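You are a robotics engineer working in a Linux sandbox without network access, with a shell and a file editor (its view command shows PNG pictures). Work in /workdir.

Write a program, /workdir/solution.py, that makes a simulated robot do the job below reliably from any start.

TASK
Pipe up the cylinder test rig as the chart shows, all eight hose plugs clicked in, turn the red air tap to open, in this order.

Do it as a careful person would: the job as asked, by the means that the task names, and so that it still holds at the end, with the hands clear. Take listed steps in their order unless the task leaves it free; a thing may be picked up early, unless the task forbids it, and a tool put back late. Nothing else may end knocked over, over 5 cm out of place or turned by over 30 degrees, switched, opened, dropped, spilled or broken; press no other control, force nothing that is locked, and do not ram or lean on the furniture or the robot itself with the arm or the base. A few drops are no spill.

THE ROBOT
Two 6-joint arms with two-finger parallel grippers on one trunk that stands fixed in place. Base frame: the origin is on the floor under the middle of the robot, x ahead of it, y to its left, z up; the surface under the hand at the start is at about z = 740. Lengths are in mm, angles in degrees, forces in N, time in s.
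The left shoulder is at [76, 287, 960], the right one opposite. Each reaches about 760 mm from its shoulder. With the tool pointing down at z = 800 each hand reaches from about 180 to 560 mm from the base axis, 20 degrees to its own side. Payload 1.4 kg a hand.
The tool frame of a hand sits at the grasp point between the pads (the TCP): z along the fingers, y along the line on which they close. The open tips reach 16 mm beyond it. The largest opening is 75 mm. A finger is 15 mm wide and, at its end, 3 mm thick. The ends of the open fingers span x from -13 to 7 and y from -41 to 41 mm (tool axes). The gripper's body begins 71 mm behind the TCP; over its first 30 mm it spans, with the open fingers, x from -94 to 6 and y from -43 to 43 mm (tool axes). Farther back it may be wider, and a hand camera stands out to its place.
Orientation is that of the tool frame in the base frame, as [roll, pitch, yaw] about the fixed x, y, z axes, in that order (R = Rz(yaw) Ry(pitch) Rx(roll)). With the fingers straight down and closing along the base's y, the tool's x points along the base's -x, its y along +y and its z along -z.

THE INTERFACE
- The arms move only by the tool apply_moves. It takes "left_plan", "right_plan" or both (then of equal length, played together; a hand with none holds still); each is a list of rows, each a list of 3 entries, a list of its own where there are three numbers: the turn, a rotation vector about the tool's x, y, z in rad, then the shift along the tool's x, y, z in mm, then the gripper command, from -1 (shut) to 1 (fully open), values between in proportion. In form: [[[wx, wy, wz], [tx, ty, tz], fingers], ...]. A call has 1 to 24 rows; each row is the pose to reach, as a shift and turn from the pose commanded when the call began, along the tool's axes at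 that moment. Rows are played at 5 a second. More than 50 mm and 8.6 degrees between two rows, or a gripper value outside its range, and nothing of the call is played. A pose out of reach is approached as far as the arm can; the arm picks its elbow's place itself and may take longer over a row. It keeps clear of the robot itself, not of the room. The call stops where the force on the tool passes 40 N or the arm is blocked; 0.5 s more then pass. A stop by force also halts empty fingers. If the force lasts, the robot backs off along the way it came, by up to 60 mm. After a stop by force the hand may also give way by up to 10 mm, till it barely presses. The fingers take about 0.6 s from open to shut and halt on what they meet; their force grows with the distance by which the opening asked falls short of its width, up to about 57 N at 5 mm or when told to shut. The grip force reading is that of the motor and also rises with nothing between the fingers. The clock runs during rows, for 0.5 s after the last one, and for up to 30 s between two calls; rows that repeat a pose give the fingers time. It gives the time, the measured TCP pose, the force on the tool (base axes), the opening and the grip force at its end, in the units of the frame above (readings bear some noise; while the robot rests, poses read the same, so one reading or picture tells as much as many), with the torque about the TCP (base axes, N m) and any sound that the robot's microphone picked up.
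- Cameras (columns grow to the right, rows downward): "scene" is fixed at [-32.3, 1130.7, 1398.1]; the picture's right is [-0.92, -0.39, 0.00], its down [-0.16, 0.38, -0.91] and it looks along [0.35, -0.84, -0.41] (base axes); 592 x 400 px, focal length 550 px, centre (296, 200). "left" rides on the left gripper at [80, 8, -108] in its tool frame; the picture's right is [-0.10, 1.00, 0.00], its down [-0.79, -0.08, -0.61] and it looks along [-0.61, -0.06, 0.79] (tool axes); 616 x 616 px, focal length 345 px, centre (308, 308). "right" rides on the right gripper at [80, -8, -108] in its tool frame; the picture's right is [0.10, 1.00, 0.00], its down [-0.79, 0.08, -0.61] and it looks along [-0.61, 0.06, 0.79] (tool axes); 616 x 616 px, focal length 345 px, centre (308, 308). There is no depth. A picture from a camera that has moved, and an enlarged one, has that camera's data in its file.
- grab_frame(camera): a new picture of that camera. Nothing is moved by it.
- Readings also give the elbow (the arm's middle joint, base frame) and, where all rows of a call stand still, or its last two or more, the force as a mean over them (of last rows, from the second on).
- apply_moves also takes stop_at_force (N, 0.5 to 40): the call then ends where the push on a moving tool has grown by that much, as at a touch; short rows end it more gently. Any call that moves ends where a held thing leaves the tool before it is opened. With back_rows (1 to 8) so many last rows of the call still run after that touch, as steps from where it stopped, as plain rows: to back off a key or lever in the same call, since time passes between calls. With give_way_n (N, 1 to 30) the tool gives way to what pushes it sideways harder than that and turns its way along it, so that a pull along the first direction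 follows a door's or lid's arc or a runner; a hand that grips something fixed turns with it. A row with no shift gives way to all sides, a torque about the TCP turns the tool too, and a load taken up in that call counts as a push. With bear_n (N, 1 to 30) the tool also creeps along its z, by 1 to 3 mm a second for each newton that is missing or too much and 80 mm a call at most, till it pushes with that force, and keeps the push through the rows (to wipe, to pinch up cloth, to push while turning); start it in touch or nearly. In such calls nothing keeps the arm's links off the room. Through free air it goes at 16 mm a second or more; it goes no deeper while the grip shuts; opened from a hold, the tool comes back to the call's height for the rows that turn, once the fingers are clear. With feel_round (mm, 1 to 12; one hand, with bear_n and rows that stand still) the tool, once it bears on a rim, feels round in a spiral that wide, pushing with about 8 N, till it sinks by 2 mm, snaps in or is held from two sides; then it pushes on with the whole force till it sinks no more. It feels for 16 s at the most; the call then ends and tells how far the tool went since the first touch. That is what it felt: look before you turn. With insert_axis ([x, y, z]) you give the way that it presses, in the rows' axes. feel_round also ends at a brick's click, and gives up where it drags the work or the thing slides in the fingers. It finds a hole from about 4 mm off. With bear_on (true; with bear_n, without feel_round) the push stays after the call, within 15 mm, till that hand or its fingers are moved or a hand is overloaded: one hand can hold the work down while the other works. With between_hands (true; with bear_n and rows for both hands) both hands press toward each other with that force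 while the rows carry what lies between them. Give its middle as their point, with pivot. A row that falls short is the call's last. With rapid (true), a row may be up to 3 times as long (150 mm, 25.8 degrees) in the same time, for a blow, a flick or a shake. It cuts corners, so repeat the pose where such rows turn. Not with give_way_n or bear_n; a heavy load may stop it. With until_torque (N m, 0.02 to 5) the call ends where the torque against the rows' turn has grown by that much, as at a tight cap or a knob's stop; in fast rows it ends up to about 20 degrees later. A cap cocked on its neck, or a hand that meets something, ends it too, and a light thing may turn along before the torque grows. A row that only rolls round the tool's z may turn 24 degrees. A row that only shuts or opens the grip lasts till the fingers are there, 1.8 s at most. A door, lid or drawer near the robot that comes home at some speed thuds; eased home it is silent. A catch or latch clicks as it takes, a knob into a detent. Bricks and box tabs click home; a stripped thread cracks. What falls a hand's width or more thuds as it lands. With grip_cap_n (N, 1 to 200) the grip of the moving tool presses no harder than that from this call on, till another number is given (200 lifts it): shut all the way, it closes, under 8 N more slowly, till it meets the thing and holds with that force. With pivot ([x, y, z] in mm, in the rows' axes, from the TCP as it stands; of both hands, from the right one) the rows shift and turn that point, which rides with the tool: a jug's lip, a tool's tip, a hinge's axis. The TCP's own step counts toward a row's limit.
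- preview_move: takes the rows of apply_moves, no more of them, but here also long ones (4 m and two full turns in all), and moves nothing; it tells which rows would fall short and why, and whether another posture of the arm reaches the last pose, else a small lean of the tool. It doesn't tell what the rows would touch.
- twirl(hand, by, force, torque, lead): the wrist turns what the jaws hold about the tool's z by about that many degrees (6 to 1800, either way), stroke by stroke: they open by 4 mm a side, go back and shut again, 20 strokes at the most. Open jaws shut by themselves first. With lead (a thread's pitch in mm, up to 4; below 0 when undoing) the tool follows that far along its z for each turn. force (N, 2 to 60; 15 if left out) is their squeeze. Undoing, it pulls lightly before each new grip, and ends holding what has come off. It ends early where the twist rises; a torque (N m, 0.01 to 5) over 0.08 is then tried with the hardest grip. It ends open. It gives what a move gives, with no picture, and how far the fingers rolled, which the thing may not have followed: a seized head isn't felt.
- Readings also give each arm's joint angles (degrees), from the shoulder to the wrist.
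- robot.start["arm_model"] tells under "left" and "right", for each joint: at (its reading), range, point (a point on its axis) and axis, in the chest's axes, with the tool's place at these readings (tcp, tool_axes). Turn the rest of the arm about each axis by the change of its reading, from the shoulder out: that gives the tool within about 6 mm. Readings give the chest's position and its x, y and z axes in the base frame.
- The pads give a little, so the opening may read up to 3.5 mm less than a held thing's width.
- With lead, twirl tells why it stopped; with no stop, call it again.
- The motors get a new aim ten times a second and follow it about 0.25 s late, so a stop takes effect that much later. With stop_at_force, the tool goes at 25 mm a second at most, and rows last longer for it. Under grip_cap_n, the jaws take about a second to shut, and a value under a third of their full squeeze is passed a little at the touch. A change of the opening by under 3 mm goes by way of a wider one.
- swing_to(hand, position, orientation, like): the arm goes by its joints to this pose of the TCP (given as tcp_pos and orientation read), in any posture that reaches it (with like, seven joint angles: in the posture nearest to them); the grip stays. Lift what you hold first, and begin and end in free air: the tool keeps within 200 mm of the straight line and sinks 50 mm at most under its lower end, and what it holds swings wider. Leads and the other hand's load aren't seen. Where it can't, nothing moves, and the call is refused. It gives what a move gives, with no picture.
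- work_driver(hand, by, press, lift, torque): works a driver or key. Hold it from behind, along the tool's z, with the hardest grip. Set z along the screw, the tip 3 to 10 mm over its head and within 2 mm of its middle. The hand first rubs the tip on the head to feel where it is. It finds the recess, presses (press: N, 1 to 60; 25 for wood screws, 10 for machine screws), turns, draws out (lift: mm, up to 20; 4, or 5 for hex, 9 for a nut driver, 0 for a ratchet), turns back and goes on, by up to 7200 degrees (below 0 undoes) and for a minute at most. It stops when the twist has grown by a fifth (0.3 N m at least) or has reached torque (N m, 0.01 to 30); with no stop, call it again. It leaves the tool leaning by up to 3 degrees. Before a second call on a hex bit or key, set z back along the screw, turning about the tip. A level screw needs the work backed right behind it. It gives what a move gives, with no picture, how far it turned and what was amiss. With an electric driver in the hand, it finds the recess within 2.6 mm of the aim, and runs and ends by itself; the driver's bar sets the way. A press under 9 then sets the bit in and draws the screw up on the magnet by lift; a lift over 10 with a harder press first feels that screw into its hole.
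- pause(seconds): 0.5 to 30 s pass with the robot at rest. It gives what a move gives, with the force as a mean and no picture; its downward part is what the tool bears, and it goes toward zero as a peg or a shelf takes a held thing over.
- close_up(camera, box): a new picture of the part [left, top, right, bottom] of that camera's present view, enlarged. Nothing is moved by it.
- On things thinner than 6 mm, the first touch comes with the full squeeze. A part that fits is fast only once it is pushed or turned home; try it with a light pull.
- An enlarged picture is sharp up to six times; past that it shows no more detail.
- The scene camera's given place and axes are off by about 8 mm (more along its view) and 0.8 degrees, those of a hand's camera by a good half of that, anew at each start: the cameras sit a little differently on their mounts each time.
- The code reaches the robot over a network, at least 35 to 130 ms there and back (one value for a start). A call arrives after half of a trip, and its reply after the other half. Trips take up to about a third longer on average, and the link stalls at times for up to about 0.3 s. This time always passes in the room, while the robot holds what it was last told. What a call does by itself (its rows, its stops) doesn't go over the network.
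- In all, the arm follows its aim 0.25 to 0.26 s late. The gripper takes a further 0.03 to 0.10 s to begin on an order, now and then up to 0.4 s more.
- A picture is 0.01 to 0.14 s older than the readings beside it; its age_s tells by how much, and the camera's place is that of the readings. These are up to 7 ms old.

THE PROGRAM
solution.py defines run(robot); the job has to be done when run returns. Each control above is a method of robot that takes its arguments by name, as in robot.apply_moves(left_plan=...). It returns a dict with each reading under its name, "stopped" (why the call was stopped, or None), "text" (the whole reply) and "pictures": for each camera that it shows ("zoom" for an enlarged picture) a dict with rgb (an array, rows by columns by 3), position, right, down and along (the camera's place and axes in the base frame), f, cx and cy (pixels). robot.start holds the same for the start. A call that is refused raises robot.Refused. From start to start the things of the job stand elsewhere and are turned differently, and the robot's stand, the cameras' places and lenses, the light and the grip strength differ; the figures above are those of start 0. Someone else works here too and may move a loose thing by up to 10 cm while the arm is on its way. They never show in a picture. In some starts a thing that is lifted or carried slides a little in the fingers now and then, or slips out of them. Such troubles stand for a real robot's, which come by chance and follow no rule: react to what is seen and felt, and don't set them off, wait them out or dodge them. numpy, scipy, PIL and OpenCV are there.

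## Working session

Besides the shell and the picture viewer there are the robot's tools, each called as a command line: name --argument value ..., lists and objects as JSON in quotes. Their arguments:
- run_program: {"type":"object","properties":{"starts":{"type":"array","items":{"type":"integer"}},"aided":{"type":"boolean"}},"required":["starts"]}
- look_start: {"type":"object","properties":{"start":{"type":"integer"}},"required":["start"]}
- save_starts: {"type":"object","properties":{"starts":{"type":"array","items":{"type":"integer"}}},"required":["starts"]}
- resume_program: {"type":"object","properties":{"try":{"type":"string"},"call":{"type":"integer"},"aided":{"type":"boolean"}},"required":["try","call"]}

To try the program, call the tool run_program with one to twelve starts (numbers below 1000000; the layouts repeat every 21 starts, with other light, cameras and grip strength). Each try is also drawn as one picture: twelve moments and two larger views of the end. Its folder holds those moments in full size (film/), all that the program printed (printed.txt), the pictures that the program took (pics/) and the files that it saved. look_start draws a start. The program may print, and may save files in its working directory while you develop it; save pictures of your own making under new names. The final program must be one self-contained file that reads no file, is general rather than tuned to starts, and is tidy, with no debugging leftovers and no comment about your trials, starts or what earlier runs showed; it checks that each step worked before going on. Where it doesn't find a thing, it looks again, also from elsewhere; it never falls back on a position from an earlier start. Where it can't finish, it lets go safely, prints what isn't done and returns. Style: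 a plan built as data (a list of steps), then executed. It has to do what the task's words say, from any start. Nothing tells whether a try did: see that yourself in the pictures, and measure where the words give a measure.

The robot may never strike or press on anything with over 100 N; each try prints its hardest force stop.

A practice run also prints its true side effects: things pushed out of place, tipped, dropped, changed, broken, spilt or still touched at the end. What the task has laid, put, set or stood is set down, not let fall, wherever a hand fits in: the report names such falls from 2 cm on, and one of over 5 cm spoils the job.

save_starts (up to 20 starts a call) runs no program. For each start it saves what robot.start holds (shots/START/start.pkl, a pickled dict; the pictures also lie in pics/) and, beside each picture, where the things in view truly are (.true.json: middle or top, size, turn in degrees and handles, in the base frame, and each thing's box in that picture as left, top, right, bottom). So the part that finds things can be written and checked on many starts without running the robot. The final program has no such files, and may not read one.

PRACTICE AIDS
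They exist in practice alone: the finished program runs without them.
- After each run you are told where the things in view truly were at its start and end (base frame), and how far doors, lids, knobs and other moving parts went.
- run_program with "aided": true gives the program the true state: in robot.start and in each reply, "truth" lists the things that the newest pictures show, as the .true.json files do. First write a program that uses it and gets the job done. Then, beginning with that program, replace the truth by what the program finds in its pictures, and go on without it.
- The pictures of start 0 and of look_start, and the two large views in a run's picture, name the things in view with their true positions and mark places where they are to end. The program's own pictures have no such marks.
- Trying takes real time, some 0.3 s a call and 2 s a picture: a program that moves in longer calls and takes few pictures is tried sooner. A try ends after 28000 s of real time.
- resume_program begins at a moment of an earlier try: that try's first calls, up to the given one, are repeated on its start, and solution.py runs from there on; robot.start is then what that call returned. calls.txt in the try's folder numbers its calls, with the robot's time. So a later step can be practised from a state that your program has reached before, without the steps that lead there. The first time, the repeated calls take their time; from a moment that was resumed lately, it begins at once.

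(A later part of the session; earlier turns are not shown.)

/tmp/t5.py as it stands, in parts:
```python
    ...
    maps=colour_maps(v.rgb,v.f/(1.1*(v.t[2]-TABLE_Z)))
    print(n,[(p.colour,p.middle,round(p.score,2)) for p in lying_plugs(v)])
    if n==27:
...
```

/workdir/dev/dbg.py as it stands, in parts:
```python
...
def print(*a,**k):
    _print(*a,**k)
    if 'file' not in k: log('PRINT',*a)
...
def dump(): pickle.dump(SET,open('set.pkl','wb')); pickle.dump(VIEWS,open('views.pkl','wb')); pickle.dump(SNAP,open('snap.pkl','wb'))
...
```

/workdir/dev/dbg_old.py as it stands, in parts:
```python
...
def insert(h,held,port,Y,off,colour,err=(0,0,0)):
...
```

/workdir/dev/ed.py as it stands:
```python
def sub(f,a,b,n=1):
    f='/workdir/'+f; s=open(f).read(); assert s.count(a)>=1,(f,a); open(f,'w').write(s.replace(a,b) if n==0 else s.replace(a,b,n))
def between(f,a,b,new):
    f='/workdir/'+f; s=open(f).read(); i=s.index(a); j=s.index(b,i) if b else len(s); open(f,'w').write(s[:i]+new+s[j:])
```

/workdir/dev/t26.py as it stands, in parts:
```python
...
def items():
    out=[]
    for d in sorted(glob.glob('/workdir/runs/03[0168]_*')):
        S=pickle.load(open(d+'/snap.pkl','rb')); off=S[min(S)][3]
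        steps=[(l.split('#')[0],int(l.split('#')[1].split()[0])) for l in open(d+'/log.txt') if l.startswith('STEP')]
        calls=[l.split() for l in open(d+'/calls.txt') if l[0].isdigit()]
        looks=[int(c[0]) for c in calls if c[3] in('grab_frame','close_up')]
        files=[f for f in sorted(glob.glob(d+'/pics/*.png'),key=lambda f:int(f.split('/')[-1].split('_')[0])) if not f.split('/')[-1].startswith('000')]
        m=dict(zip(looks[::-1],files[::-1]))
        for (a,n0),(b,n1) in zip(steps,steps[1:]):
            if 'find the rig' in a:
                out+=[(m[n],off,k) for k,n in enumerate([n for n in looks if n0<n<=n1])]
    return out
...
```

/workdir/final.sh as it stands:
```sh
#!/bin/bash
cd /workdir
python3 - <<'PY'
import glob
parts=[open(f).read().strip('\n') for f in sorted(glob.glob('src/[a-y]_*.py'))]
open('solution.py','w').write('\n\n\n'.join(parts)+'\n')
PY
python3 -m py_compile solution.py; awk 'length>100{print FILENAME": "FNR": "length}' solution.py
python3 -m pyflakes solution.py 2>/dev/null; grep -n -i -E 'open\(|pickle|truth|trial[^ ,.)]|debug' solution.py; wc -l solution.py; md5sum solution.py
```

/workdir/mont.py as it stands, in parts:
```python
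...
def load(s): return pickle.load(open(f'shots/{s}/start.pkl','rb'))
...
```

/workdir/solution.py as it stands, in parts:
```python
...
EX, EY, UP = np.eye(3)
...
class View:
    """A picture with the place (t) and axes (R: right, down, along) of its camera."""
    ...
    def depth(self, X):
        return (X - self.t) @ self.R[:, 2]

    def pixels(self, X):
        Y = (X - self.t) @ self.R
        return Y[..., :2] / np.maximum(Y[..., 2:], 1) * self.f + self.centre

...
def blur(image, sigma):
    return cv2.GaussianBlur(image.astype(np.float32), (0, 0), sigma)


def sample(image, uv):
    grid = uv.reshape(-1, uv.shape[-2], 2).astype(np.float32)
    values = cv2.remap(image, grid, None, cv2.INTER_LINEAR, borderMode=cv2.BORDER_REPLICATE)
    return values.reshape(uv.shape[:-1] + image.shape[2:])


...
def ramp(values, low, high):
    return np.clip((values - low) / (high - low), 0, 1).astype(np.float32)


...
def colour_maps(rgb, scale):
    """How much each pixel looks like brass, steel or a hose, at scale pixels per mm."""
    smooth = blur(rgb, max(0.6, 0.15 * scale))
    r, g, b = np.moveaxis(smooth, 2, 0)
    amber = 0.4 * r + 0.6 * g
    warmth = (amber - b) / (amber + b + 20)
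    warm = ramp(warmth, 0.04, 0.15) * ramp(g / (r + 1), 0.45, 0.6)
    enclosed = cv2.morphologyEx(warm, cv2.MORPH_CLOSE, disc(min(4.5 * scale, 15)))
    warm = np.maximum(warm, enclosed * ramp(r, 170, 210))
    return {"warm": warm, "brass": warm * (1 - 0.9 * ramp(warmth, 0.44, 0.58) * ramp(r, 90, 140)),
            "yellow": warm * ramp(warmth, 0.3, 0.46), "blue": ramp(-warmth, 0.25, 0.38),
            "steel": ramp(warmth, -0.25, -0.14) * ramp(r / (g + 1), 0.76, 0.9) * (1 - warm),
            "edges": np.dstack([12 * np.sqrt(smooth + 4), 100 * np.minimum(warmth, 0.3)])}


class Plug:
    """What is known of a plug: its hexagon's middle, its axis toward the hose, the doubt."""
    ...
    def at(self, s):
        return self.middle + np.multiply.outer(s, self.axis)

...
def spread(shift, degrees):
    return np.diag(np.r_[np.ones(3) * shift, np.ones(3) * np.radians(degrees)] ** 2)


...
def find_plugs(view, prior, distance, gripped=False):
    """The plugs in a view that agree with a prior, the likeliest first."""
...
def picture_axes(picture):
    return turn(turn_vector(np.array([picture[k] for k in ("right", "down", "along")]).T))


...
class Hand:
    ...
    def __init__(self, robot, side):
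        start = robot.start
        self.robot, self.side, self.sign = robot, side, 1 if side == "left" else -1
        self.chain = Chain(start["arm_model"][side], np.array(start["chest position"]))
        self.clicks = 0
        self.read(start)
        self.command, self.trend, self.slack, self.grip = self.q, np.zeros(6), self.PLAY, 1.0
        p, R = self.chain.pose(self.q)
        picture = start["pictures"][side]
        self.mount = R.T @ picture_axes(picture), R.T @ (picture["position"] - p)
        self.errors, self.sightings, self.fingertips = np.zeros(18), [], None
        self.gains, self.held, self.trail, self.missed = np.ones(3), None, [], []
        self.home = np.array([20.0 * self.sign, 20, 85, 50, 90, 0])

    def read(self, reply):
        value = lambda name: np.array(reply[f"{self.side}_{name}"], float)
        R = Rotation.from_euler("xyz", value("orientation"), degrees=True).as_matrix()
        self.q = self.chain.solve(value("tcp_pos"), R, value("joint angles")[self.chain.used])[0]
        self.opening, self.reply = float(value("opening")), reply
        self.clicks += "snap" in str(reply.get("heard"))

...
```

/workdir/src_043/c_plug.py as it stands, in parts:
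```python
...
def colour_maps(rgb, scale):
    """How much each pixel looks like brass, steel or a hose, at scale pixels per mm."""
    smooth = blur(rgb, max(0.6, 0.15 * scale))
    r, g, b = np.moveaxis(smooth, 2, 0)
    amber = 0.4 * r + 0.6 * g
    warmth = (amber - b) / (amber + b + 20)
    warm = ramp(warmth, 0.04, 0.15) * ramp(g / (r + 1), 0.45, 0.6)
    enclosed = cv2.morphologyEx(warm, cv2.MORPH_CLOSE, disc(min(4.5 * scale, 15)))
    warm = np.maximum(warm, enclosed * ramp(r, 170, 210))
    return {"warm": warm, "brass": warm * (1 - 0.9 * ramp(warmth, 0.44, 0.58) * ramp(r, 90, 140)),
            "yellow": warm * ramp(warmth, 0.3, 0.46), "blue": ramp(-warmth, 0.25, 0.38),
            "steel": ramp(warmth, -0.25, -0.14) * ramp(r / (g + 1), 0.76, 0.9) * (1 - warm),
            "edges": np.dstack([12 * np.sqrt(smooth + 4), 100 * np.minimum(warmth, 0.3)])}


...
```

View /workdir/view/a.png

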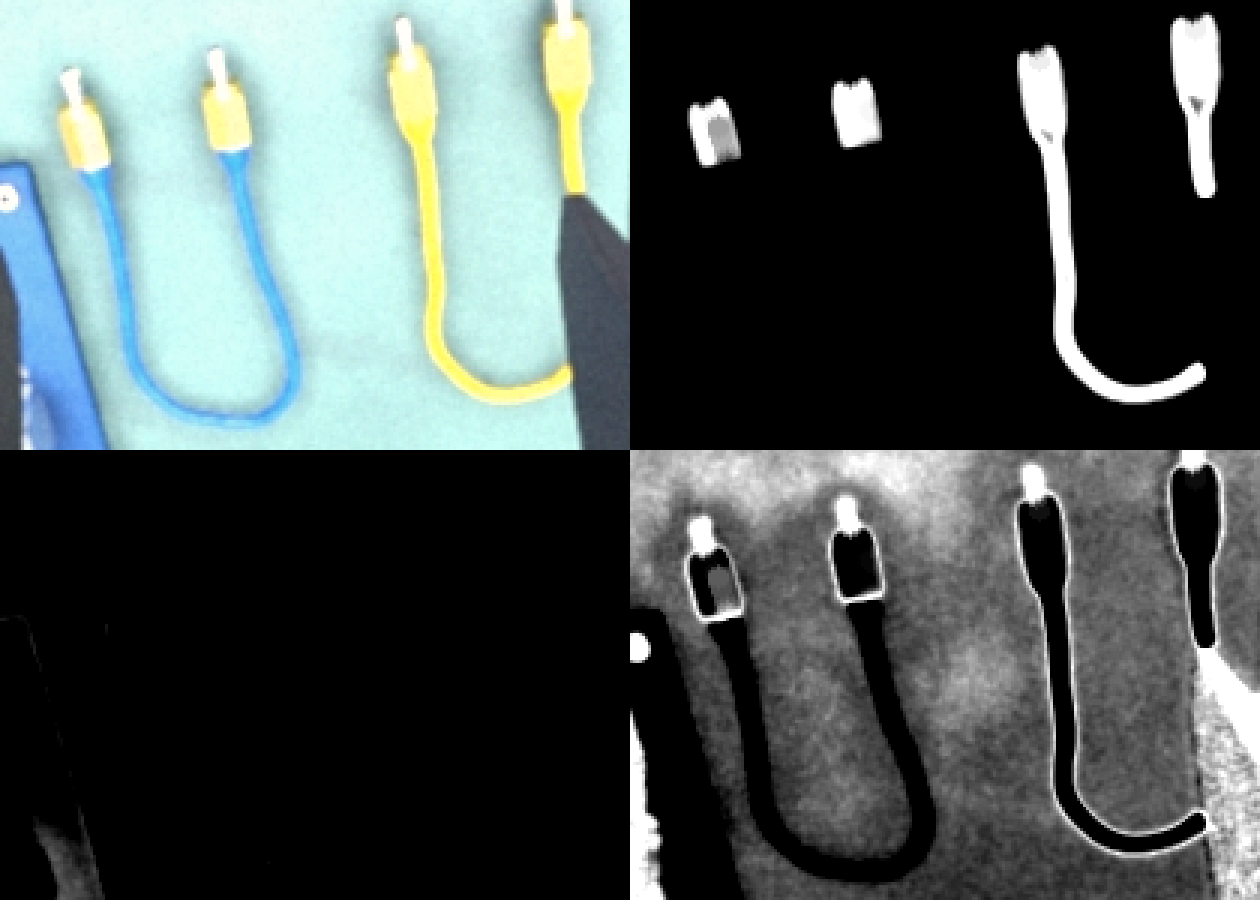

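```bash
cd /workdir; nproc; cat > /tmp/t6.py <<'E'
import pickle,sys,numpy as np,glob,json,time,os
from PIL import Image
from multiprocessing import Pool
src=open('/workdir/solution.py').read().replace('ramp(-warmth, 0.25, 0.38)','ramp(-warmth, 0.13, 0.22)')
exec(src); cv2.setNumThreads(1)
np.set_printoptions(precision=2,suppress=True,linewidth=200)
def one(d):
    out=[]
    for side in ('left','right'):
        fs=sorted(glob.glob(d+f'/pics/*_{side}.json')); got=0
        for f in fs[1:]:
            pic=json.load(open(f)); pos=np.array(pic['position'])
            if not(1085<pos[2]<1150 and pos[0]<260 and pic['along'][2]<-.8): continue
            pic['rgb']=np.array(Image.open(f[:-4]+'png').convert('RGB'))
            v=View(pic,picture_axes(pic),pos-[500,-150,0]); v.rgb=v.rgb.astype(np.float32)
            pr=Plug('blue',[-100,100,748],np.zeros(3),spread([300,400,2],[60,60,4]))
            pl=[p for p in find_plugs(v,pr,1.1*(v.t[2]-740)) if p.score>.55][:2]
            sm=blur(v.rgb,.6)
            for p in pl:
                S=lambda X:np.median(sample(sm,v.pixels(X)[None])[0],0)
                side_=np.cross(p.axis,UP)
                out.append((os.path.basename(d),side,f,S(p.at(np.array([12,14,16.]))),S(p.at(np.array([20,23,26.]))),S(p.middle+np.outer([-22,22,-25,25],side_)),S(p.at(np.array([-8,-2,4.]))),p.score))
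            got+=1
            if got>=1: break
    return out
ds=sorted(glob.glob('runs/04[3458]_start*'))
with Pool(8) as P: R=sum(P.map(one,ds),[])
pickle.dump(R,open('/tmp/cols.pkl','wb'))
w=lambda c:(0.4*c[0]+0.6*c[1]-c[2])/(0.4*c[0]+0.6*c[1]+c[2]+20)
seen=set()
for r in sorted(R,key=lambda r:r[5][1]):
    if (r[0],r[1]) in seen: continue
    seen.add((r[0],r[1]))
    print(r[0][:3],r[0][9:].ljust(4),r[1][0],'boot',r[3].round(),'%.2f'%w(r[3]),'tube',r[4].round(),'%.2f'%w(r[4]),'table',r[5].round(),'%.2f'%w(r[5]),'brass',r[6].round(),'%.2f'%w(r[6]))
E
time OMP_NUM_THREADS=1 python3 /tmp/t6.py
```

```text
2
045 95   r boot [32. 52. 96.] -0.33 tube [ 35.  60. 105.] -0.31 table [36. 40. 47.] -0.09 brass [124. 104.  51.] 0.33
044 73   r boot [34. 53. 91.] -0.29 tube [37. 59. 97.] -0.28 table [45. 45. 49.] -0.03 brass [173. 142.  69.] 0.35
045 101  r boot [ 34.  57. 103.] -0.32 tube [ 36.  68. 116.] -0.32 table [41. 47. 52.] -0.07 brass [148. 135.  83.] 0.24
043 80   r boot [ 36.  68. 119.] -0.33 tube [ 45.  83. 140.] -0.32 table [36. 49. 50.] -0.05 brass [146. 138.  93.] 0.19
044 78   r boot [128. 124.  86.] 0.17 tube [ 41.  78. 149.] -0.37 table [67. 73. 85.] -0.08 brass [103. 106.  67.] 0.20
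048 121  r boot [ 53. 109. 202.] -0.37 tube [ 42. 104. 204.] -0.41 table [ 85. 115. 119.] -0.06 brass [212. 210. 185.] 0.06
043 70   r boot [ 56. 132. 245.] -0.39 tube [ 60. 134. 242.] -0.38 table [ 88. 118. 123.] -0.07 brass [241. 246. 221.] 0.05
048 114  r boot [ 45. 110. 223.] -0.43 tube [ 47. 115. 230.] -0.42 table [ 95. 123. 125.] -0.05 brass [253. 249. 165.] 0.20
045 93   r boot [ 38. 110. 231.] -0.45 tube [ 48. 114. 231.] -0.42 table [ 91. 125. 131.] -0.07 brass [238. 233. 163.] 0.17
043 80   l boot [113. 143. 201.] -0.20 tube [ 48. 116. 209.] -0.38 table [ 99. 128. 115.] 0.01 brass [194. 176.  99.] 0.28
045 91   r boot [ 61. 140. 254.] -0.38 tube [ 64. 145. 251.] -0.36 table [ 94. 130. 134.] -0.07 brass [249. 254. 229.] 0.05
045 98   r boot [114. 138. 200.] -0.21 tube [ 41. 112. 224.] -0.43 table [ 98. 135. 135.] -0.05 brass [186. 169.  88.] 0.31
048 105  r boot [ 94. 121. 189.] -0.25 tube [ 36. 102. 211.] -0.44 table [108. 136. 130.] -0.02 brass [184. 151.  74.] 0.35
045 85   r boot [ 65. 131. 225.] -0.34 tube [ 67. 135. 227.] -0.34 table [107. 137. 130.] -0.02 brass [238. 231. 188.] 0.11
048 105  l boot [ 53. 126. 223.] -0.37 tube [ 67. 127. 224.] -0.35 table [109. 139. 138.] -0.04 brass [194. 178. 107.] 0.25
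044 79   r boot [ 62. 126. 232.] -0.37 tube [ 55. 124. 231.] -0.39 table [109. 139. 140.] -0.04 brass [255. 254. 200.] 0.11
048 118  l boot [ 78. 130. 205.] -0.29 tube [ 54. 127. 222.] -0.36 table [110. 142. 147.] -0.06 brass [190. 176. 108.] 0.24
048 121  l boot [106. 142. 209.] -0.23 tube [ 52. 122. 217.] -0.37 table [118. 144. 144.] -0.03 brass [214. 201. 123.] 0.24
045 93   l boot [ 53. 123. 234.] -0.40 tube [ 68. 137. 239.] -0.35 table [114. 144. 148.] -0.05 brass [186. 169.  96.] 0.28
044 78   l boot [ 63. 141. 239.] -0.35 tube [ 70. 143. 239.] -0.33 table [109. 145. 165.] -0.11 brass [254. 235. 144.] 0.24
043 72   r boot [ 50. 136. 255.] -0.41 tube [ 55. 137. 251.] -0.39 table [107. 148. 150.] -0.06 brass [255. 254. 183.] 0.15
044 71   r boot [ 73. 137. 228.] -0.32 tube [ 52. 139. 250.] -0.39 table [109. 150. 150.] -0.06 brass [254. 254. 170.] 0.19
044 71   l boot [ 56. 128. 223.] -0.36 tube [ 52. 128. 229.] -0.38 table [118. 150. 140.] -0.01 brass [204. 186. 108.] 0.27
043 72   l boot [ 56. 136. 240.] -0.37 tube [ 66. 146. 248.] -0.35 table [118. 152. 148.] -0.03 brass [236. 220. 133.] 0.25
045 90   l boot [ 75. 143. 238.] -0.33 tube [ 59. 138. 247.] -0.38 table [127. 153. 155.] -0.04 brass [242. 230. 148.] 0.21
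044 20   r boot [180. 202. 229.] -0.08 tube [ 52. 131. 238.] -0.39 table [122. 154. 155.] -0.04 brass [254. 247. 171.] 0.18
044 67   r boot [ 50. 129. 247.] -0.41 tube [ 45. 125. 243.] -0.42 table [121. 155. 149.] -0.02 brass [220. 194. 102.] 0.31
048 114  l boot [ 53. 133. 255.] -0.41 tube [ 60. 133. 250.] -0.39 table [120. 155. 160.] -0.06 brass [196. 183. 105.] 0.27
043 70   l boot [ 74. 147. 245.] -0.33 tube [ 74. 144. 243.] -0.33 table [127. 157. 158.] -0.04 brass [227. 206. 125.] 0.25
045 91   l boot [ 68. 141. 244.] -0.35 tube [ 74. 142. 242.] -0.34 table [126. 157. 159.] -0.05 brass [211. 193. 114.] 0.26
043 69   l boot [ 85. 150. 232.] -0.29 tube [ 64. 143. 245.] -0.36 table [126. 158. 157.] -0.04 brass [241. 232. 150.] 0.21
044 67   l boot [ 53. 135. 251.] -0.40 tube [ 58. 134. 246.] -0.39 table [120. 158. 159.] -0.05 brass [236. 226. 142.] 0.22
045 97   l boot [ 81. 142. 223.] -0.29 tube [ 59. 142. 247.] -0.37 table [121. 159. 167.] -0.07 brass [208. 196. 125.] 0.22
044 81   r boot [ 85. 143. 231.] -0.30 tube [ 50. 132. 245.] -0.40 table [123. 159. 162.] -0.05 brass [202. 184. 103.] 0.28
045 86   r boot [ 70. 109. 185.] -0.31 tube [52. 56. 65.] -0.08 table [121. 160. 161.] -0.05 brass [218. 195. 107.] 0.29
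044 82   r boot [ 70. 150. 254.] -0.35 tube [ 75. 149. 246.] -0.33 table [116. 160. 166.] -0.07 brass [234. 232. 151.] 0.20
043 77   r boot [125. 163. 233.] -0.21 tube [ 49. 135. 247.] -0.40 table [121. 160. 160.] -0.05 brass [233. 213. 119.] 0.28
045 101  l boot [121. 171. 214.] -0.16 tube [ 78. 161. 249.] -0.30 table [135. 160. 160.] -0.03 brass [244. 222. 137.] 0.24
045 98   l boot [104. 149. 231.] -0.26 tube [ 50. 126. 239.] -0.41 table [123. 160. 160.] -0.04 brass [203. 185. 100.] 0.30
043 77   l boot [ 96. 147. 219.] -0.25 tube [ 55. 144. 248.] -0.37 table [125. 161. 163.] -0.05 brass [214. 192. 110.] 0.27
045 86   l boot [ 78. 154. 253.] -0.33 tube [ 93. 162. 252.] -0.29 table [129. 161. 164.] -0.05 brass [252. 236. 155.] 0.21
044 79   l boot [ 90. 146. 227.] -0.28 tube [ 50. 129. 242.] -0.40 table [121. 162. 153.] -0.03 brass [220. 209. 132.] 0.22
045 84   l boot [ 78. 151. 241.] -0.31 tube [ 95. 160. 246.] -0.28 table [137. 165. 167.] -0.04 brass [252. 229. 153.] 0.21
048 107  r boot [ 53. 125. 240.] -0.40 tube [ 45. 126. 249.] -0.43 table [126. 166. 164.] -0.04 brass [221. 199. 108.] 0.30
048 107  l boot [ 68. 150. 254.] -0.35 tube [ 82. 159. 250.] -0.31 table [133. 166. 169.] -0.05 brass [241. 230. 148.] 0.21
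045 84   r boot [112. 162. 233.] -0.23 tube [ 53. 141. 248.] -0.38 table [127. 168. 175.] -0.07 brass [214. 198. 115.] 0.27
044 66   r boot [ 60. 148. 243.] -0.35 tube [ 58. 145. 251.] -0.37 table [127. 169. 173.] -0.06 brass [237. 231. 143.] 0.23
044 75   l boot [101. 154. 218.] -0.23 tube [ 54. 139. 247.] -0.38 table [129. 171. 178.] -0.07 brass [213. 199. 120.] 0.25
045 85   l boot [ 71. 151. 247.] -0.33 tube [ 83. 158. 249.] -0.30 table [145. 173. 165.] -0.01 brass [241. 213. 123.] 0.27
044 75   r boot [ 64. 153. 252.] -0.35 tube [ 60. 145. 246.] -0.36 table [137. 174. 179.] -0.05 brass [242. 224. 134.] 0.25
044 73   l boot [ 63. 157. 252.] -0.34 tube [ 63. 156. 252.] -0.34 table [124. 176. 194.] -0.10 brass [230. 242. 163.] 0.18
044 82   l boot [ 75. 153. 248.] -0.32 tube [ 59. 145. 251.] -0.37 table [137. 177. 186.] -0.07 brass [207. 196. 117.] 0.25
044 81   l boot [ 77. 158. 253.] -0.32 tube [ 94. 167. 249.] -0.27 table [148. 193. 197.] -0.05 brass [254. 255. 229.] 0.05
045 95   l boot [ 73. 161. 254.] -0.32 tube [ 72. 158. 251.] -0.32 table [156. 194. 197.] -0.05 brass [212. 190. 107.] 0.28
045 89   l boot [ 85. 170. 249.] -0.28 tube [ 81. 172. 252.] -0.29 table [152. 194. 198.] -0.05 brass [255. 255. 177.] 0.17
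044 20   l boot [ 83. 166. 253.] -0.30 tube [ 84. 166. 252.] -0.29 table [167. 198. 200.] -0.04 brass [254. 238. 149.] 0.23
044 66   l boot [139. 210. 248.] -0.15 tube [ 86. 188. 249.] -0.24 table [181. 224. 225.] -0.04 brass [255. 255. 179.] 0.17
048 110  l boot [106. 205. 251.] -0.20 tube [104. 210. 254.] -0.20 table [186. 234. 235.] -0.04 brass [254. 254. 229.] 0.05
real	0m25.536s
user	0m48.975s
sys	0m1.002s
```

save_starts --starts '[200,201,202,203,204,205,206,207,208,209,210,211,212,213,214,215,216,217,218,219]'

```text
shots/200: start.pkl, pics/000_scene.true.json, pics/000_right.true.json, pics/000_left.true.json
shots/201: start.pkl, pics/000_scene.true.json, pics/000_right.true.json, pics/000_left.true.json
shots/202: start.pkl, pics/000_scene.true.json, pics/000_right.true.json, pics/000_left.true.json
shots/203: start.pkl, pics/000_scene.true.json, pics/000_right.true.json, pics/000_left.true.json
shots/204: start.pkl, pics/000_scene.true.json, pics/000_right.true.json, pics/000_left.true.json
shots/205: start.pkl, pics/000_scene.true.json, pics/000_right.true.json, pics/000_left.true.json
shots/206: start.pkl, pics/000_scene.true.json, pics/000_right.true.json, pics/000_left.true.json
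shots/207: start.pkl, pics/000_scene.true.json, pics/000_right.true.json, pics/000_left.true.json
shots/208: start.pkl, pics/000_scene.true.json, pics/000_right.true.json, pics/000_left.true.json
shots/209: start.pkl, pics/000_scene.true.json, pics/000_right.true.json, pics/000_left.true.json
shots/210: start.pkl, pics/000_scene.true.json, pics/000_right.true.json, pics/000_left.true.json
shots/211: start.pkl, pics/000_scene.true.json, pics/000_right.true.json, pics/000_left.true.json
shots/212: start.pkl, pics/000_scene.true.json, pics/000_right.true.json, pics/000_left.true.json
shots/213: start.pkl, pics/000_scene.true.json, pics/000_right.true.json, pics/000_left.true.json
shots/214: start.pkl, pics/000_scene.true.json, pics/000_right.true.json, pics/000_left.true.json
shots/215: start.pkl, pics/000_scene.true.json, pics/000_right.true.json, pics/000_left.true.json
shots/216: start.pkl, pics/000_scene.true.json, pics/000_right.true.json, pics/000_left.true.json
shots/217: start.pkl, pics/000_scene.true.json, pics/000_right.true.json, pics/000_left.true.json
shots/218: start.pkl, pics/000_scene.true.json, pics/000_right.true.json, pics/000_left.true.json
shots/219: start.pkl, pics/000_scene.true.json, pics/000_right.true.json, pics/000_left.true.json
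```

```bash
cd /workdir; cat > /tmp/t7.py <<'E'
import pickle,numpy as np,glob,os,json
from PIL import Image
def stat(rgb):
    x=rgb.reshape(-1,3).astype(float); r,g,b=x.T
    m=(g>1.15*r)&(abs(g-b)<0.13*g)&(g>60)
    return np.percentile(x[m],70,axis=0).round() if m.sum()>500 else None
rows=[]
for d in glob.glob('shots/2??')+glob.glob('runs/04[3458]_start*'):
    l=stat(np.array(Image.open(d+'/pics/000_left.png').convert('RGB'))); r=stat(np.array(Image.open(d+'/pics/000_right.png').convert('RGB')))
    rows.append((max(l[1],r[1]),d,l,r))
for r in sorted(rows,key=lambda r:r[0]): print(*r[1:])
E
python3 /tmp/t7.py
```

```text
runs/044_start67 [117. 154. 156.] [119. 151. 145.]
runs/048_start105 [126. 159. 158.] [138. 162. 155.]
shots/217 [105. 143. 144.] [130. 169. 162.]
runs/045_start91 [135. 170. 172.] [108. 143. 149.]
runs/048_start114 [124. 160. 165.] [140. 173. 172.]
runs/045_start93 [121. 154. 157.] [133. 174. 180.]
runs/044_start73 [121. 174. 189.] [133. 155. 147.]
runs/045_start85 [140. 169. 160.] [143. 175. 169.]
runs/045_start86 [141. 177. 180.] [133. 168. 171.]
runs/045_start90 [138. 178. 181.] [124. 161. 169.]
runs/048_start121 [140. 179. 180.] [123. 158. 163.]
runs/044_start71 [140. 175. 175.] [139. 179. 180.]
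shots/214 [113. 150. 157.] [137. 182. 190.]
runs/048_start107 [134. 169. 171.] [146. 185. 184.]
shots/204 [147. 186. 189.] [139. 176. 180.]
shots/207 [141. 173. 175.] [139. 186. 192.]
shots/201 [129. 174. 182.] [148. 187. 185.]
shots/218 [138. 167. 159.] [149. 187. 180.]
shots/202 [146. 188. 187.] [138. 169. 164.]
shots/208 [126. 165. 164.] [147. 188. 184.]
runs/044_start78 [151. 188. 181.] [126. 158. 154.]
runs/048_start118 [150. 190. 196.] [132. 175. 179.]
shots/211 [147. 191. 201.] [136. 173. 177.]
runs/043_start69 [145. 185. 185.] [155. 191. 189.]
runs/043_start70 [154. 191. 191.] [114. 152. 157.]
shots/200 [146. 187. 189.] [152. 194. 192.]
runs/044_start79 [148. 194. 200.] [138. 174. 173.]
runs/044_start20 [163. 194. 195.] [156. 191. 194.]
runs/044_start75 [150. 194. 201.] [134. 171. 175.]
runs/043_start72 [121. 154. 151.] [149. 196. 198.]
runs/045_start95 [158. 197. 200.] [139. 175. 179.]
runs/045_start101 [161. 198. 198.] [160. 197. 199.]
runs/043_start80 [140. 179. 176.] [153. 198. 198.]
runs/045_start98 [153. 193. 192.] [154. 198. 199.]
shots/205 [158. 201. 204.] [140. 163. 156.]
shots/210 [167. 202. 198.] [143. 193. 200.]
shots/216 [155. 203. 205.] [158. 199. 199.]
shots/203 [148. 190. 191.] [156. 206. 203.]
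runs/043_start77 [157. 195. 196.] [160. 206. 206.]
runs/044_start82 [149. 193. 200.] [153. 207. 216.]
shots/219 [160. 208. 216.] [123. 158. 160.]
shots/212 [163. 208. 207.] [123. 158. 153.]
runs/045_start97 [148. 190. 198.] [165. 208. 216.]
runs/045_start84 [147. 177. 178.] [160. 208. 217.]
runs/045_start89 [163. 208. 211.] [144. 190. 195.]
shots/213 [161. 209. 215.] [165. 209. 213.]
shots/215 [155. 213. 219.] [160. 204. 200.]
shots/209 [165. 213. 221.] [163. 201. 201.]
runs/044_start81 [164. 213. 216.] [158. 204. 205.]
shots/206 [162. 215. 215.] [158. 186. 177.]
runs/048_start110 [193. 245. 244.] [157. 199. 201.]
runs/044_start66 [202. 253. 253.] [154. 199. 202.]
```

save_starts --starts '[220,221,222,223,224,225,226,227,228,229,230,231,232,233,234,235,236,237,238,239]'

```text
shots/220: start.pkl, pics/000_scene.true.json, pics/000_right.true.json, pics/000_left.true.json
shots/221: start.pkl, pics/000_scene.true.json, pics/000_right.true.json, pics/000_left.true.json
shots/222: start.pkl, pics/000_scene.true.json, pics/000_right.true.json, pics/000_left.true.json
shots/223: start.pkl, pics/000_scene.true.json, pics/000_right.true.json, pics/000_left.true.json
shots/224: start.pkl, pics/000_scene.true.json, pics/000_right.true.json, pics/000_left.true.json
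shots/225: start.pkl, pics/000_scene.true.json, pics/000_right.true.json, pics/000_left.true.json
shots/226: start.pkl, pics/000_scene.true.json, pics/000_right.true.json, pics/000_left.true.json
shots/227: start.pkl, pics/000_scene.true.json, pics/000_right.true.json, pics/000_left.true.json
shots/228: start.pkl, pics/000_scene.true.json, pics/000_right.true.json, pics/000_left.true.json
shots/229: start.pkl, pics/000_scene.true.json, pics/000_right.true.json, pics/000_left.true.json
shots/230: start.pkl, pics/000_scene.true.json, pics/000_right.true.json, pics/000_left.true.json
shots/231: start.pkl, pics/000_scene.true.json, pics/000_right.true.json, pics/000_left.true.json
shots/232: start.pkl, pics/000_scene.true.json, pics/000_right.true.json, pics/000_left.true.json
shots/233: start.pkl, pics/000_scene.true.json, pics/000_right.true.json, pics/000_left.true.json
shots/234: start.pkl, pics/000_scene.true.json, pics/000_right.true.json, pics/000_left.true.json
shots/235: start.pkl, pics/000_scene.true.json, pics/000_right.true.json, pics/000_left.true.json
shots/236: start.pkl, pics/000_scene.true.json, pics/000_right.true.json, pics/000_left.true.json
shots/237: start.pkl, pics/000_scene.true.json, pics/000_right.true.json, pics/000_left.true.json
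shots/238: start.pkl, pics/000_scene.true.json, pics/000_right.true.json, pics/000_left.true.json
shots/239: start.pkl, pics/000_scene.true.json, pics/000_right.true.json, pics/000_left.true.json
```

save_starts --starts '[240,241,242,243,244,245,246,247,248,249,250,251,252,253,254,255,256,257,258,259]'

```text
shots/240: start.pkl, pics/000_scene.true.json, pics/000_right.true.json, pics/000_left.true.json
shots/241: start.pkl, pics/000_scene.true.json, pics/000_right.true.json, pics/000_left.true.json
shots/242: start.pkl, pics/000_scene.true.json, pics/000_right.true.json, pics/000_left.true.json
shots/243: start.pkl, pics/000_scene.true.json, pics/000_right.true.json, pics/000_left.true.json
shots/244: start.pkl, pics/000_scene.true.json, pics/000_right.true.json, pics/000_left.true.json
shots/245: start.pkl, pics/000_scene.true.json, pics/000_right.true.json, pics/000_left.true.json
shots/246: start.pkl, pics/000_scene.true.json, pics/000_right.true.json, pics/000_left.true.json
shots/247: start.pkl, pics/000_scene.true.json, pics/000_right.true.json, pics/000_left.true.json
shots/248: start.pkl, pics/000_scene.true.json, pics/000_right.true.json, pics/000_left.true.json
shots/249: start.pkl, pics/000_scene.true.json, pics/000_right.true.json, pics/000_left.true.json
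shots/250: start.pkl, pics/000_scene.true.json, pics/000_right.true.json, pics/000_left.true.json
shots/251: start.pkl, pics/000_scene.true.json, pics/000_right.true.json, pics/000_left.true.json
shots/252: start.pkl, pics/000_scene.true.json, pics/000_right.true.json, pics/000_left.true.json
shots/253: start.pkl, pics/000_scene.true.json, pics/000_right.true.json, pics/000_left.true.json
shots/254: start.pkl, pics/000_scene.true.json, pics/000_right.true.json, pics/000_left.true.json
shots/255: start.pkl, pics/000_scene.true.json, pics/000_right.true.json, pics/000_left.true.json
shots/256: start.pkl, pics/000_scene.true.json, pics/000_right.true.json, pics/000_left.true.json
shots/257: start.pkl, pics/000_scene.true.json, pics/000_right.true.json, pics/000_left.true.json
shots/258: start.pkl, pics/000_scene.true.json, pics/000_right.true.json, pics/000_left.true.json
shots/259: start.pkl, pics/000_scene.true.json, pics/000_right.true.json, pics/000_left.true.json
```

```bash
cd /workdir; python3 /tmp/t7.py | (head -5; echo; tail -9)
python3 - <<'E'
import sys; sys.path.insert(0,'dev')
from ed import *
sub('src/c_plug.py','''    return {"warm": warm, "brass": warm * (1 - 0.9 * ramp(warmth, 0.44, 0.58) * ramp(r, 90, 140)),
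            "yellow": warm * ramp(warmth, 0.3, 0.46), "blue": ramp(-warmth, 0.25, 0.38),
''','''    # In a bright picture the blue channel is at its limit, and a blue hose looks cyan.
    blue = np.maximum(ramp(-warmth, 0.25, 0.38), ramp(b, 215, 240) * ramp(g / (r + 1), 1.48, 1.8))
    return {"warm": warm, "brass": warm * (1 - 0.9 * ramp(warmth, 0.44, 0.58) * ramp(r, 90, 140)),
            "yellow": warm * ramp(warmth, 0.3, 0.46), "blue": blue,
''')
E
./final.sh; sed -i 's/for p in lying_plugs(v)\]/for p in lying_plugs(v) if p.score>.45 and abs(p.middle[0]+150)<200]/; s/^        for y in (250.*/        for y in ():/' /tmp/t5.py; python3 /tmp/t5.py | grep -v '^ \['
```

```text
shots/220 [118. 154. 158.] [113. 148. 147.]
runs/044_start67 [117. 154. 156.] [119. 151. 145.]
runs/048_start105 [126. 159. 158.] [138. 162. 155.]
shots/242 [129. 164. 162.] [125. 160. 158.]
shots/224 [131. 163. 159.] [130. 166. 166.]

1287:def lies_open(plugs):
1469:        return (plug is wanted and room > 15, room) if lies_open(mine.plugs) else plug.axis[2]
1472:        light = lies_open(mine.plugs) and not mine.covered and count < 2
1552:        if (lies_open(mine.plugs) and not covered or shifts > 5) and take(hand, plug, choices):
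1754 solution.py
5cade0eb593f011ba058eb19893f613f  solution.py
[0, 1, 18, 287, 299, 300, 301, 571, 583]
[1.02 1.   0.98] [ 569. -205.    0.]
27 [('blue', array([-203.94,  345.27,  748.75]), np.float64(0.71)), ('blue', array([-201.94,  291.82,  748.49]), np.float64(0.64)), ('yellow', array([-212.89,  466.35,  748.29]), np.float64(0.68)), ('yellow', array([-207.26,  412.55,  748.22]), np.float64(0.63)), ('yellow', array([ -31.61, -108.2 ,  747.7 ]), np.float64(0.48))]
[[235. 251. 256. 256. 259. 258. 257. 256. 258. 259. 258. 259. 258. 242. 188. 152. 139. 141.]
31 [('blue', array([-200.16,  344.49,  748.5 ]), np.float64(0.73)), ('blue', array([-198.9 ,  290.97,  748.35]), np.float64(0.7)), ('yellow', array([-208.51,  465.28,  748.02]), np.float64(0.73)), ('yellow', array([-203.35,  411.5 ,  747.92]), np.float64(0.69))]
35 [('blue', array([-201.73,  289.78,  748.14]), np.float64(0.67)), ('blue', array([-203.66,  343.4 ,  748.35]), np.float64(0.64)), ('yellow', array([-212.97,  464.4 ,  748.56]), np.float64(0.68)), ('yellow', array([-207.43,  410.92,  748.27]), np.float64(0.67)), ('yellow', array([-144.58,  -68.36,  747.37]), np.float64(0.66))]
39 [('blue', array([-199.82,  343.71,  748.63]), np.float64(0.74)), ('blue', array([-198.38,  290.04,  748.49]), np.float64(0.72)), ('yellow', array([-208.5 ,  464.46,  748.45]), np.float64(0.72)), ('yellow', array([-203.29,  410.86,  748.02]), np.float64(0.71))]
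```

View /workdir/view/a.png

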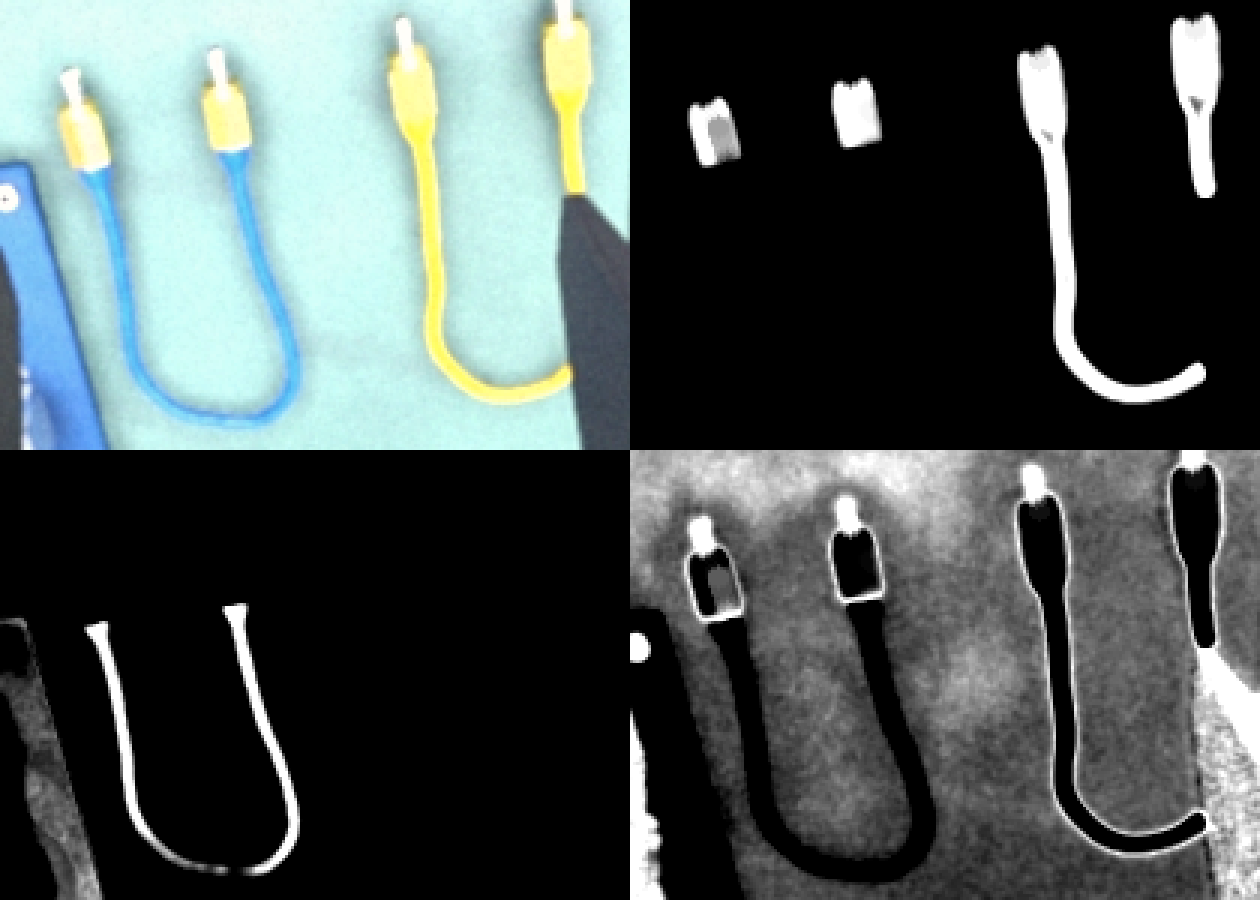

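```bash
cd /workdir; python3 /tmp/t7.py > /tmp/b.txt; tail -9 /tmp/b.txt; cat > /tmp/t8.py <<'E'
import pickle,sys,numpy as np,glob,json,time,os
from PIL import Image
from multiprocessing import Pool
NEW={}; OLD={}
s=open('/workdir/solution.py').read(); exec(s,NEW); exec(s.replace('"blue": blue,','"blue": ramp(-warmth, 0.25, 0.38),'),OLD)
import cv2; cv2.setNumThreads(1)
np.set_printoptions(precision=1,suppress=True,linewidth=200)
def one(d):
    V=pickle.load(open(d+'/views.pkl','rb')); out=[]
    zs=[]
    for f in sorted(glob.glob(d+'/pics/*_zoom.json'),key=lambda f:int(os.path.basename(f).split('_')[0])): zs.append((f,json.load(open(f))))
    calls=open(d+'/calls.txt').read().splitlines()
    for v in V:
        if v['prior'][0]!='blue': continue
        out.append(v)
    return len(V),len(zs),len(out),calls[38:44],[v['n'] for v in V][:8],[z[0][-12:] for z in zs[:12]]
print(one('runs/048_start105'))
E
python3 /tmp/t8.py; ls /tmp/*.py dev
```

```text
shots/222 [166. 209. 203.] [168. 202. 196.]
shots/215 [155. 213. 219.] [160. 204. 200.]
shots/209 [165. 213. 221.] [163. 201. 201.]
runs/044_start81 [164. 213. 216.] [158. 204. 205.]
shots/206 [162. 215. 215.] [158. 186. 177.]
shots/228 [181. 217. 210.] [157. 188. 184.]
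shots/255 [192. 245. 245.] [142. 174. 167.]
runs/048_start110 [193. 245. 244.] [157. 199. 201.]
runs/044_start66 [202. 253. 253.] [154. 199. 202.]
(19, 53, 12, ['39 59.9 s grab_frame', '40 60.2 s close_up', '41 66.2 s apply_moves', '42 67.1 s apply_moves', '43 68.2 s pause', '44 68.3 s grab_frame'], [32, 90, 94, 99, 119, 123, 128, 164], ['40_zoom.json', '49_zoom.json', '55_zoom.json', '61_zoom.json', '82_zoom.json', '89_zoom.json', '09_zoom.json', '13_zoom.json', '20_zoom.json', '32_zoom.json', '44_zoom.json', '48_zoom.json'])
/tmp/chk.py
/tmp/clean.py
/tmp/e.py
/tmp/e1.py
/tmp/e2.py
/tmp/e3.py
/tmp/ed1.py
/tmp/ed2.py
/tmp/ed3.py
/tmp/ed4.py
/tmp/ed5.py
/tmp/ed6.py
/tmp/ed7.py
/tmp/ed8.py
/tmp/ed9.py
/tmp/sel.py
/tmp/t.py
/tmp/t1.py
/tmp/t2.py
/tmp/t3.py
/tmp/t4.py
/tmp/t5.py
/tmp/t6.py
/tmp/t7.py
/tmp/t8.py

dev:
ba0.py
ba1.pkl
ba1.py
base.py
body.pkl
c_plug_old.py
dbg.py
dbg_old.py
e1.py
e10.py
e11.py
e12.py
e13.py
e14.py
e15.py
e16.py
e17.py
e2.py
e3.py
e4.py
e5.py
e6.py
e7.py
e8.py
e9.py
e_j4.py
ed.py
err.py
kin.py
lag.py
load.py
none.py
prep.py
set1.pkl
standing.pkl
t1.py
t10.py
t11.py
t12.py
t13.py
t14.py
t15.py
t16.py
t17.py
t18.py
t19.py
t2.py
t20.py
t21.py
t22.py
t23.py
t24.py
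t25.py
t26.pkl
t26.py
t27.py
t28.py
t29.py
t3.py
t30.py
t31.py
t4.py
t5.py
t6.py
t7.py
t8.py
t9.py
tips.py
v1.py
v2.py
v3.py
vis.py
ws.py
x1.py
x2.py
x3.py
x4.py
```

```bash
cd /workdir; cat > /tmp/t8.py <<'E'
import pickle,sys,numpy as np,glob,json,time,os
from PIL import Image
from multiprocessing import Pool
NEW={}; OLD={}
s=open('/workdir/solution.py').read(); exec(s,NEW); exec(s.replace('"blue": blue,','"blue": ramp(-warmth, 0.25, 0.38),'),OLD)
import cv2; cv2.setNumThreads(1)
np.set_printoptions(precision=1,suppress=True,linewidth=200)
def one(d):
    V=pickle.load(open(d+'/views.pkl','rb')); out=[]
    zs=sorted(glob.glob(d+'/pics/*_zoom.json'),key=lambda f:int(os.path.basename(f).split('_')[0]))
    cz=[int(l.split()[0]) for l in open(d+'/calls.txt').read().splitlines() if 'close_up' in l]
    for v in V:
        if v['prior'][0]!='blue' or v['n'] not in cz: continue
        f=zs[cz.index(v['n'])]; pic=json.load(open(f)); pic['rgb']=np.array(Image.open(f[:-4]+'png').convert('RGB'))
        g=v['gains'][0 if pic['position'][1]>0 and v['t'][1]>110 else 1]; res=[]
        for M in (OLD,NEW):
            w=M['View'](pic,v['R'],v['t']); w.rgb=w.rgb*g.astype(np.float32); pr=M['Plug'](*v['prior'])
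            res.append([p for p in M['find_plugs'](w,pr,w.depth(pr.middle)) if p.score>.45])
        a,b=res
        out.append(f"{d[5:]} {v['n']} z{v['prior'][1][2]:.0f} "+' '.join('%.2f'%p.score for p in a)+' -> '+' '.join('%.2f'%p.score for p in b)+(' d%.1f a%.0f'%(np.linalg.norm(a[0].middle-b[0].middle),np.degrees(np.arccos(min(1,a[0].axis@b[0].axis)))) if a and b else ''))
    return out
with Pool(2) as P:
    for o in P.map(one,['runs/048_start105','runs/048_start107','runs/043_start77','runs/043_start69','runs/043_start70','runs/043_start72']): print(*o,sep='\n')
E
time OMP_NUM_THREADS=1 timeout 100 python3 /tmp/t8.py
```

```text
048_start105 32 z748 0.88 -> 0.88 d0.0 a0
048_start105 90 z777 0.68 0.48 -> 0.68 0.48 d0.0 a0
048_start105 94 z776 0.67 -> 0.67 d0.0 a0
048_start105 99 z777 0.81 -> 0.81 d0.0 a0
048_start105 119 z784 0.66 0.61 -> 0.66 0.61 d0.0 a0
048_start105 123 z781 0.68 -> 0.68 d0.0 a0
048_start105 128 z778 0.83 -> 0.83 d0.0 a0
048_start105 483 z748 0.87 -> 0.87 d0.0 a0
048_start105 509 z748 0.90 -> 0.90 d0.0 a0
048_start105 550 z777 0.79 0.69 -> 0.79 0.69 d0.0 a0
048_start105 554 z776 0.78 -> 0.78 d0.0 a0
048_start105 558 z776 0.84 -> 0.84 d0.0 a0
048_start107 32 z749 0.90 -> 0.90 d0.0 a0
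048_start107 105 z777 0.68 -> 0.68 d0.0 a0
048_start107 109 z780 0.68 -> 0.68 d0.0 a0
048_start107 113 z781 0.90 -> 0.90 d0.0 a0
048_start107 484 z748 0.88 -> 0.88 d0.0 a0
048_start107 528 z777 0.73 0.72 -> 0.73 0.72 d0.0 a0
048_start107 532 z777 0.70 -> 0.70 d0.0 a0
048_start107 536 z777 0.81 -> 0.81 d0.0 a0
043_start77 32 z748 0.88 -> 0.88 d0.0 a0
043_start77 72 z777 0.64 0.56 -> 0.64 0.56 d0.0 a0
043_start77 76 z777 0.63 -> 0.63 d0.0 a0
043_start77 81 z777 0.85 -> 0.85 d0.0 a0
043_start77 95 z784 0.69 0.66 0.46 -> 0.69 0.66 0.46 d0.0 a0
043_start77 99 z778 0.63 -> 0.63 d0.0 a0
043_start77 103 z777 0.90 -> 0.90 d0.0 a0
043_start77 317 z748 0.79 -> 0.79 d0.0 a0
043_start77 344 z748 0.86 -> 0.86 d0.0 a0
043_start77 378 z777 0.72 0.62 -> 0.72 0.63 d0.3 a0
043_start77 382 z776 0.76 -> 0.76 d0.0 a0
043_start77 386 z776 0.80 -> 0.81 d0.0 a0
043_start69 34 z748 0.90 -> 0.90 d0.0 a0
043_start69 70 z777 0.71 0.49 -> 0.71 0.49 d0.0 a0
043_start69 74 z777 0.67 -> 0.67 d0.0 a0
043_start69 78 z777 0.87 -> 0.87 d0.0 a0
043_start69 334 z748 0.88 -> 0.88 d0.0 a0
043_start69 361 z748 0.91 -> 0.91 d0.0 a0
043_start69 397 z777 0.74 0.72 -> 0.74 0.72 d0.0 a0
043_start69 401 z777 0.81 -> 0.81 d0.0 a0
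043_start69 405 z776 0.85 -> 0.85 d0.0 a0
043_start70 61 z749 0.87 -> 0.87 d0.0 a0
043_start70 98 z777 0.63 0.51 -> 0.63 0.51 d0.0 a0
043_start70 102 z776 0.62 -> 0.62 d0.0 a0
043_start70 107 z777 0.80 -> 0.80 d0.0 a0
043_start70 353 z748 0.91 -> 0.91 d0.0 a0
043_start70 392 z777 0.77 0.71 -> 0.77 0.71 d0.0 a0
043_start70 396 z776 0.80 -> 0.80 d0.0 a0
043_start70 400 z777 0.86 -> 0.86 d0.0 a0
043_start72 32 z748 0.87 -> 0.87 d0.0 a0
043_start72 72 z777 0.76 0.53 -> 0.76 0.53 d0.0 a0
043_start72 76 z785 0.66 -> 0.66 d0.0 a0
043_start72 80 z785 0.84 -> 0.84 d0.0 a0
043_start72 341 z748 0.87 -> 0.87 d0.0 a0
043_start72 377 z777 0.73 0.72 -> 0.73 0.72 d0.0 a0
043_start72 381 z776 0.77 -> 0.77 d0.0 a0
043_start72 385 z776 0.80 -> 0.80 d0.0 a0
real	0m14.770s
user	0m25.897s
sys	0m1.450s
```

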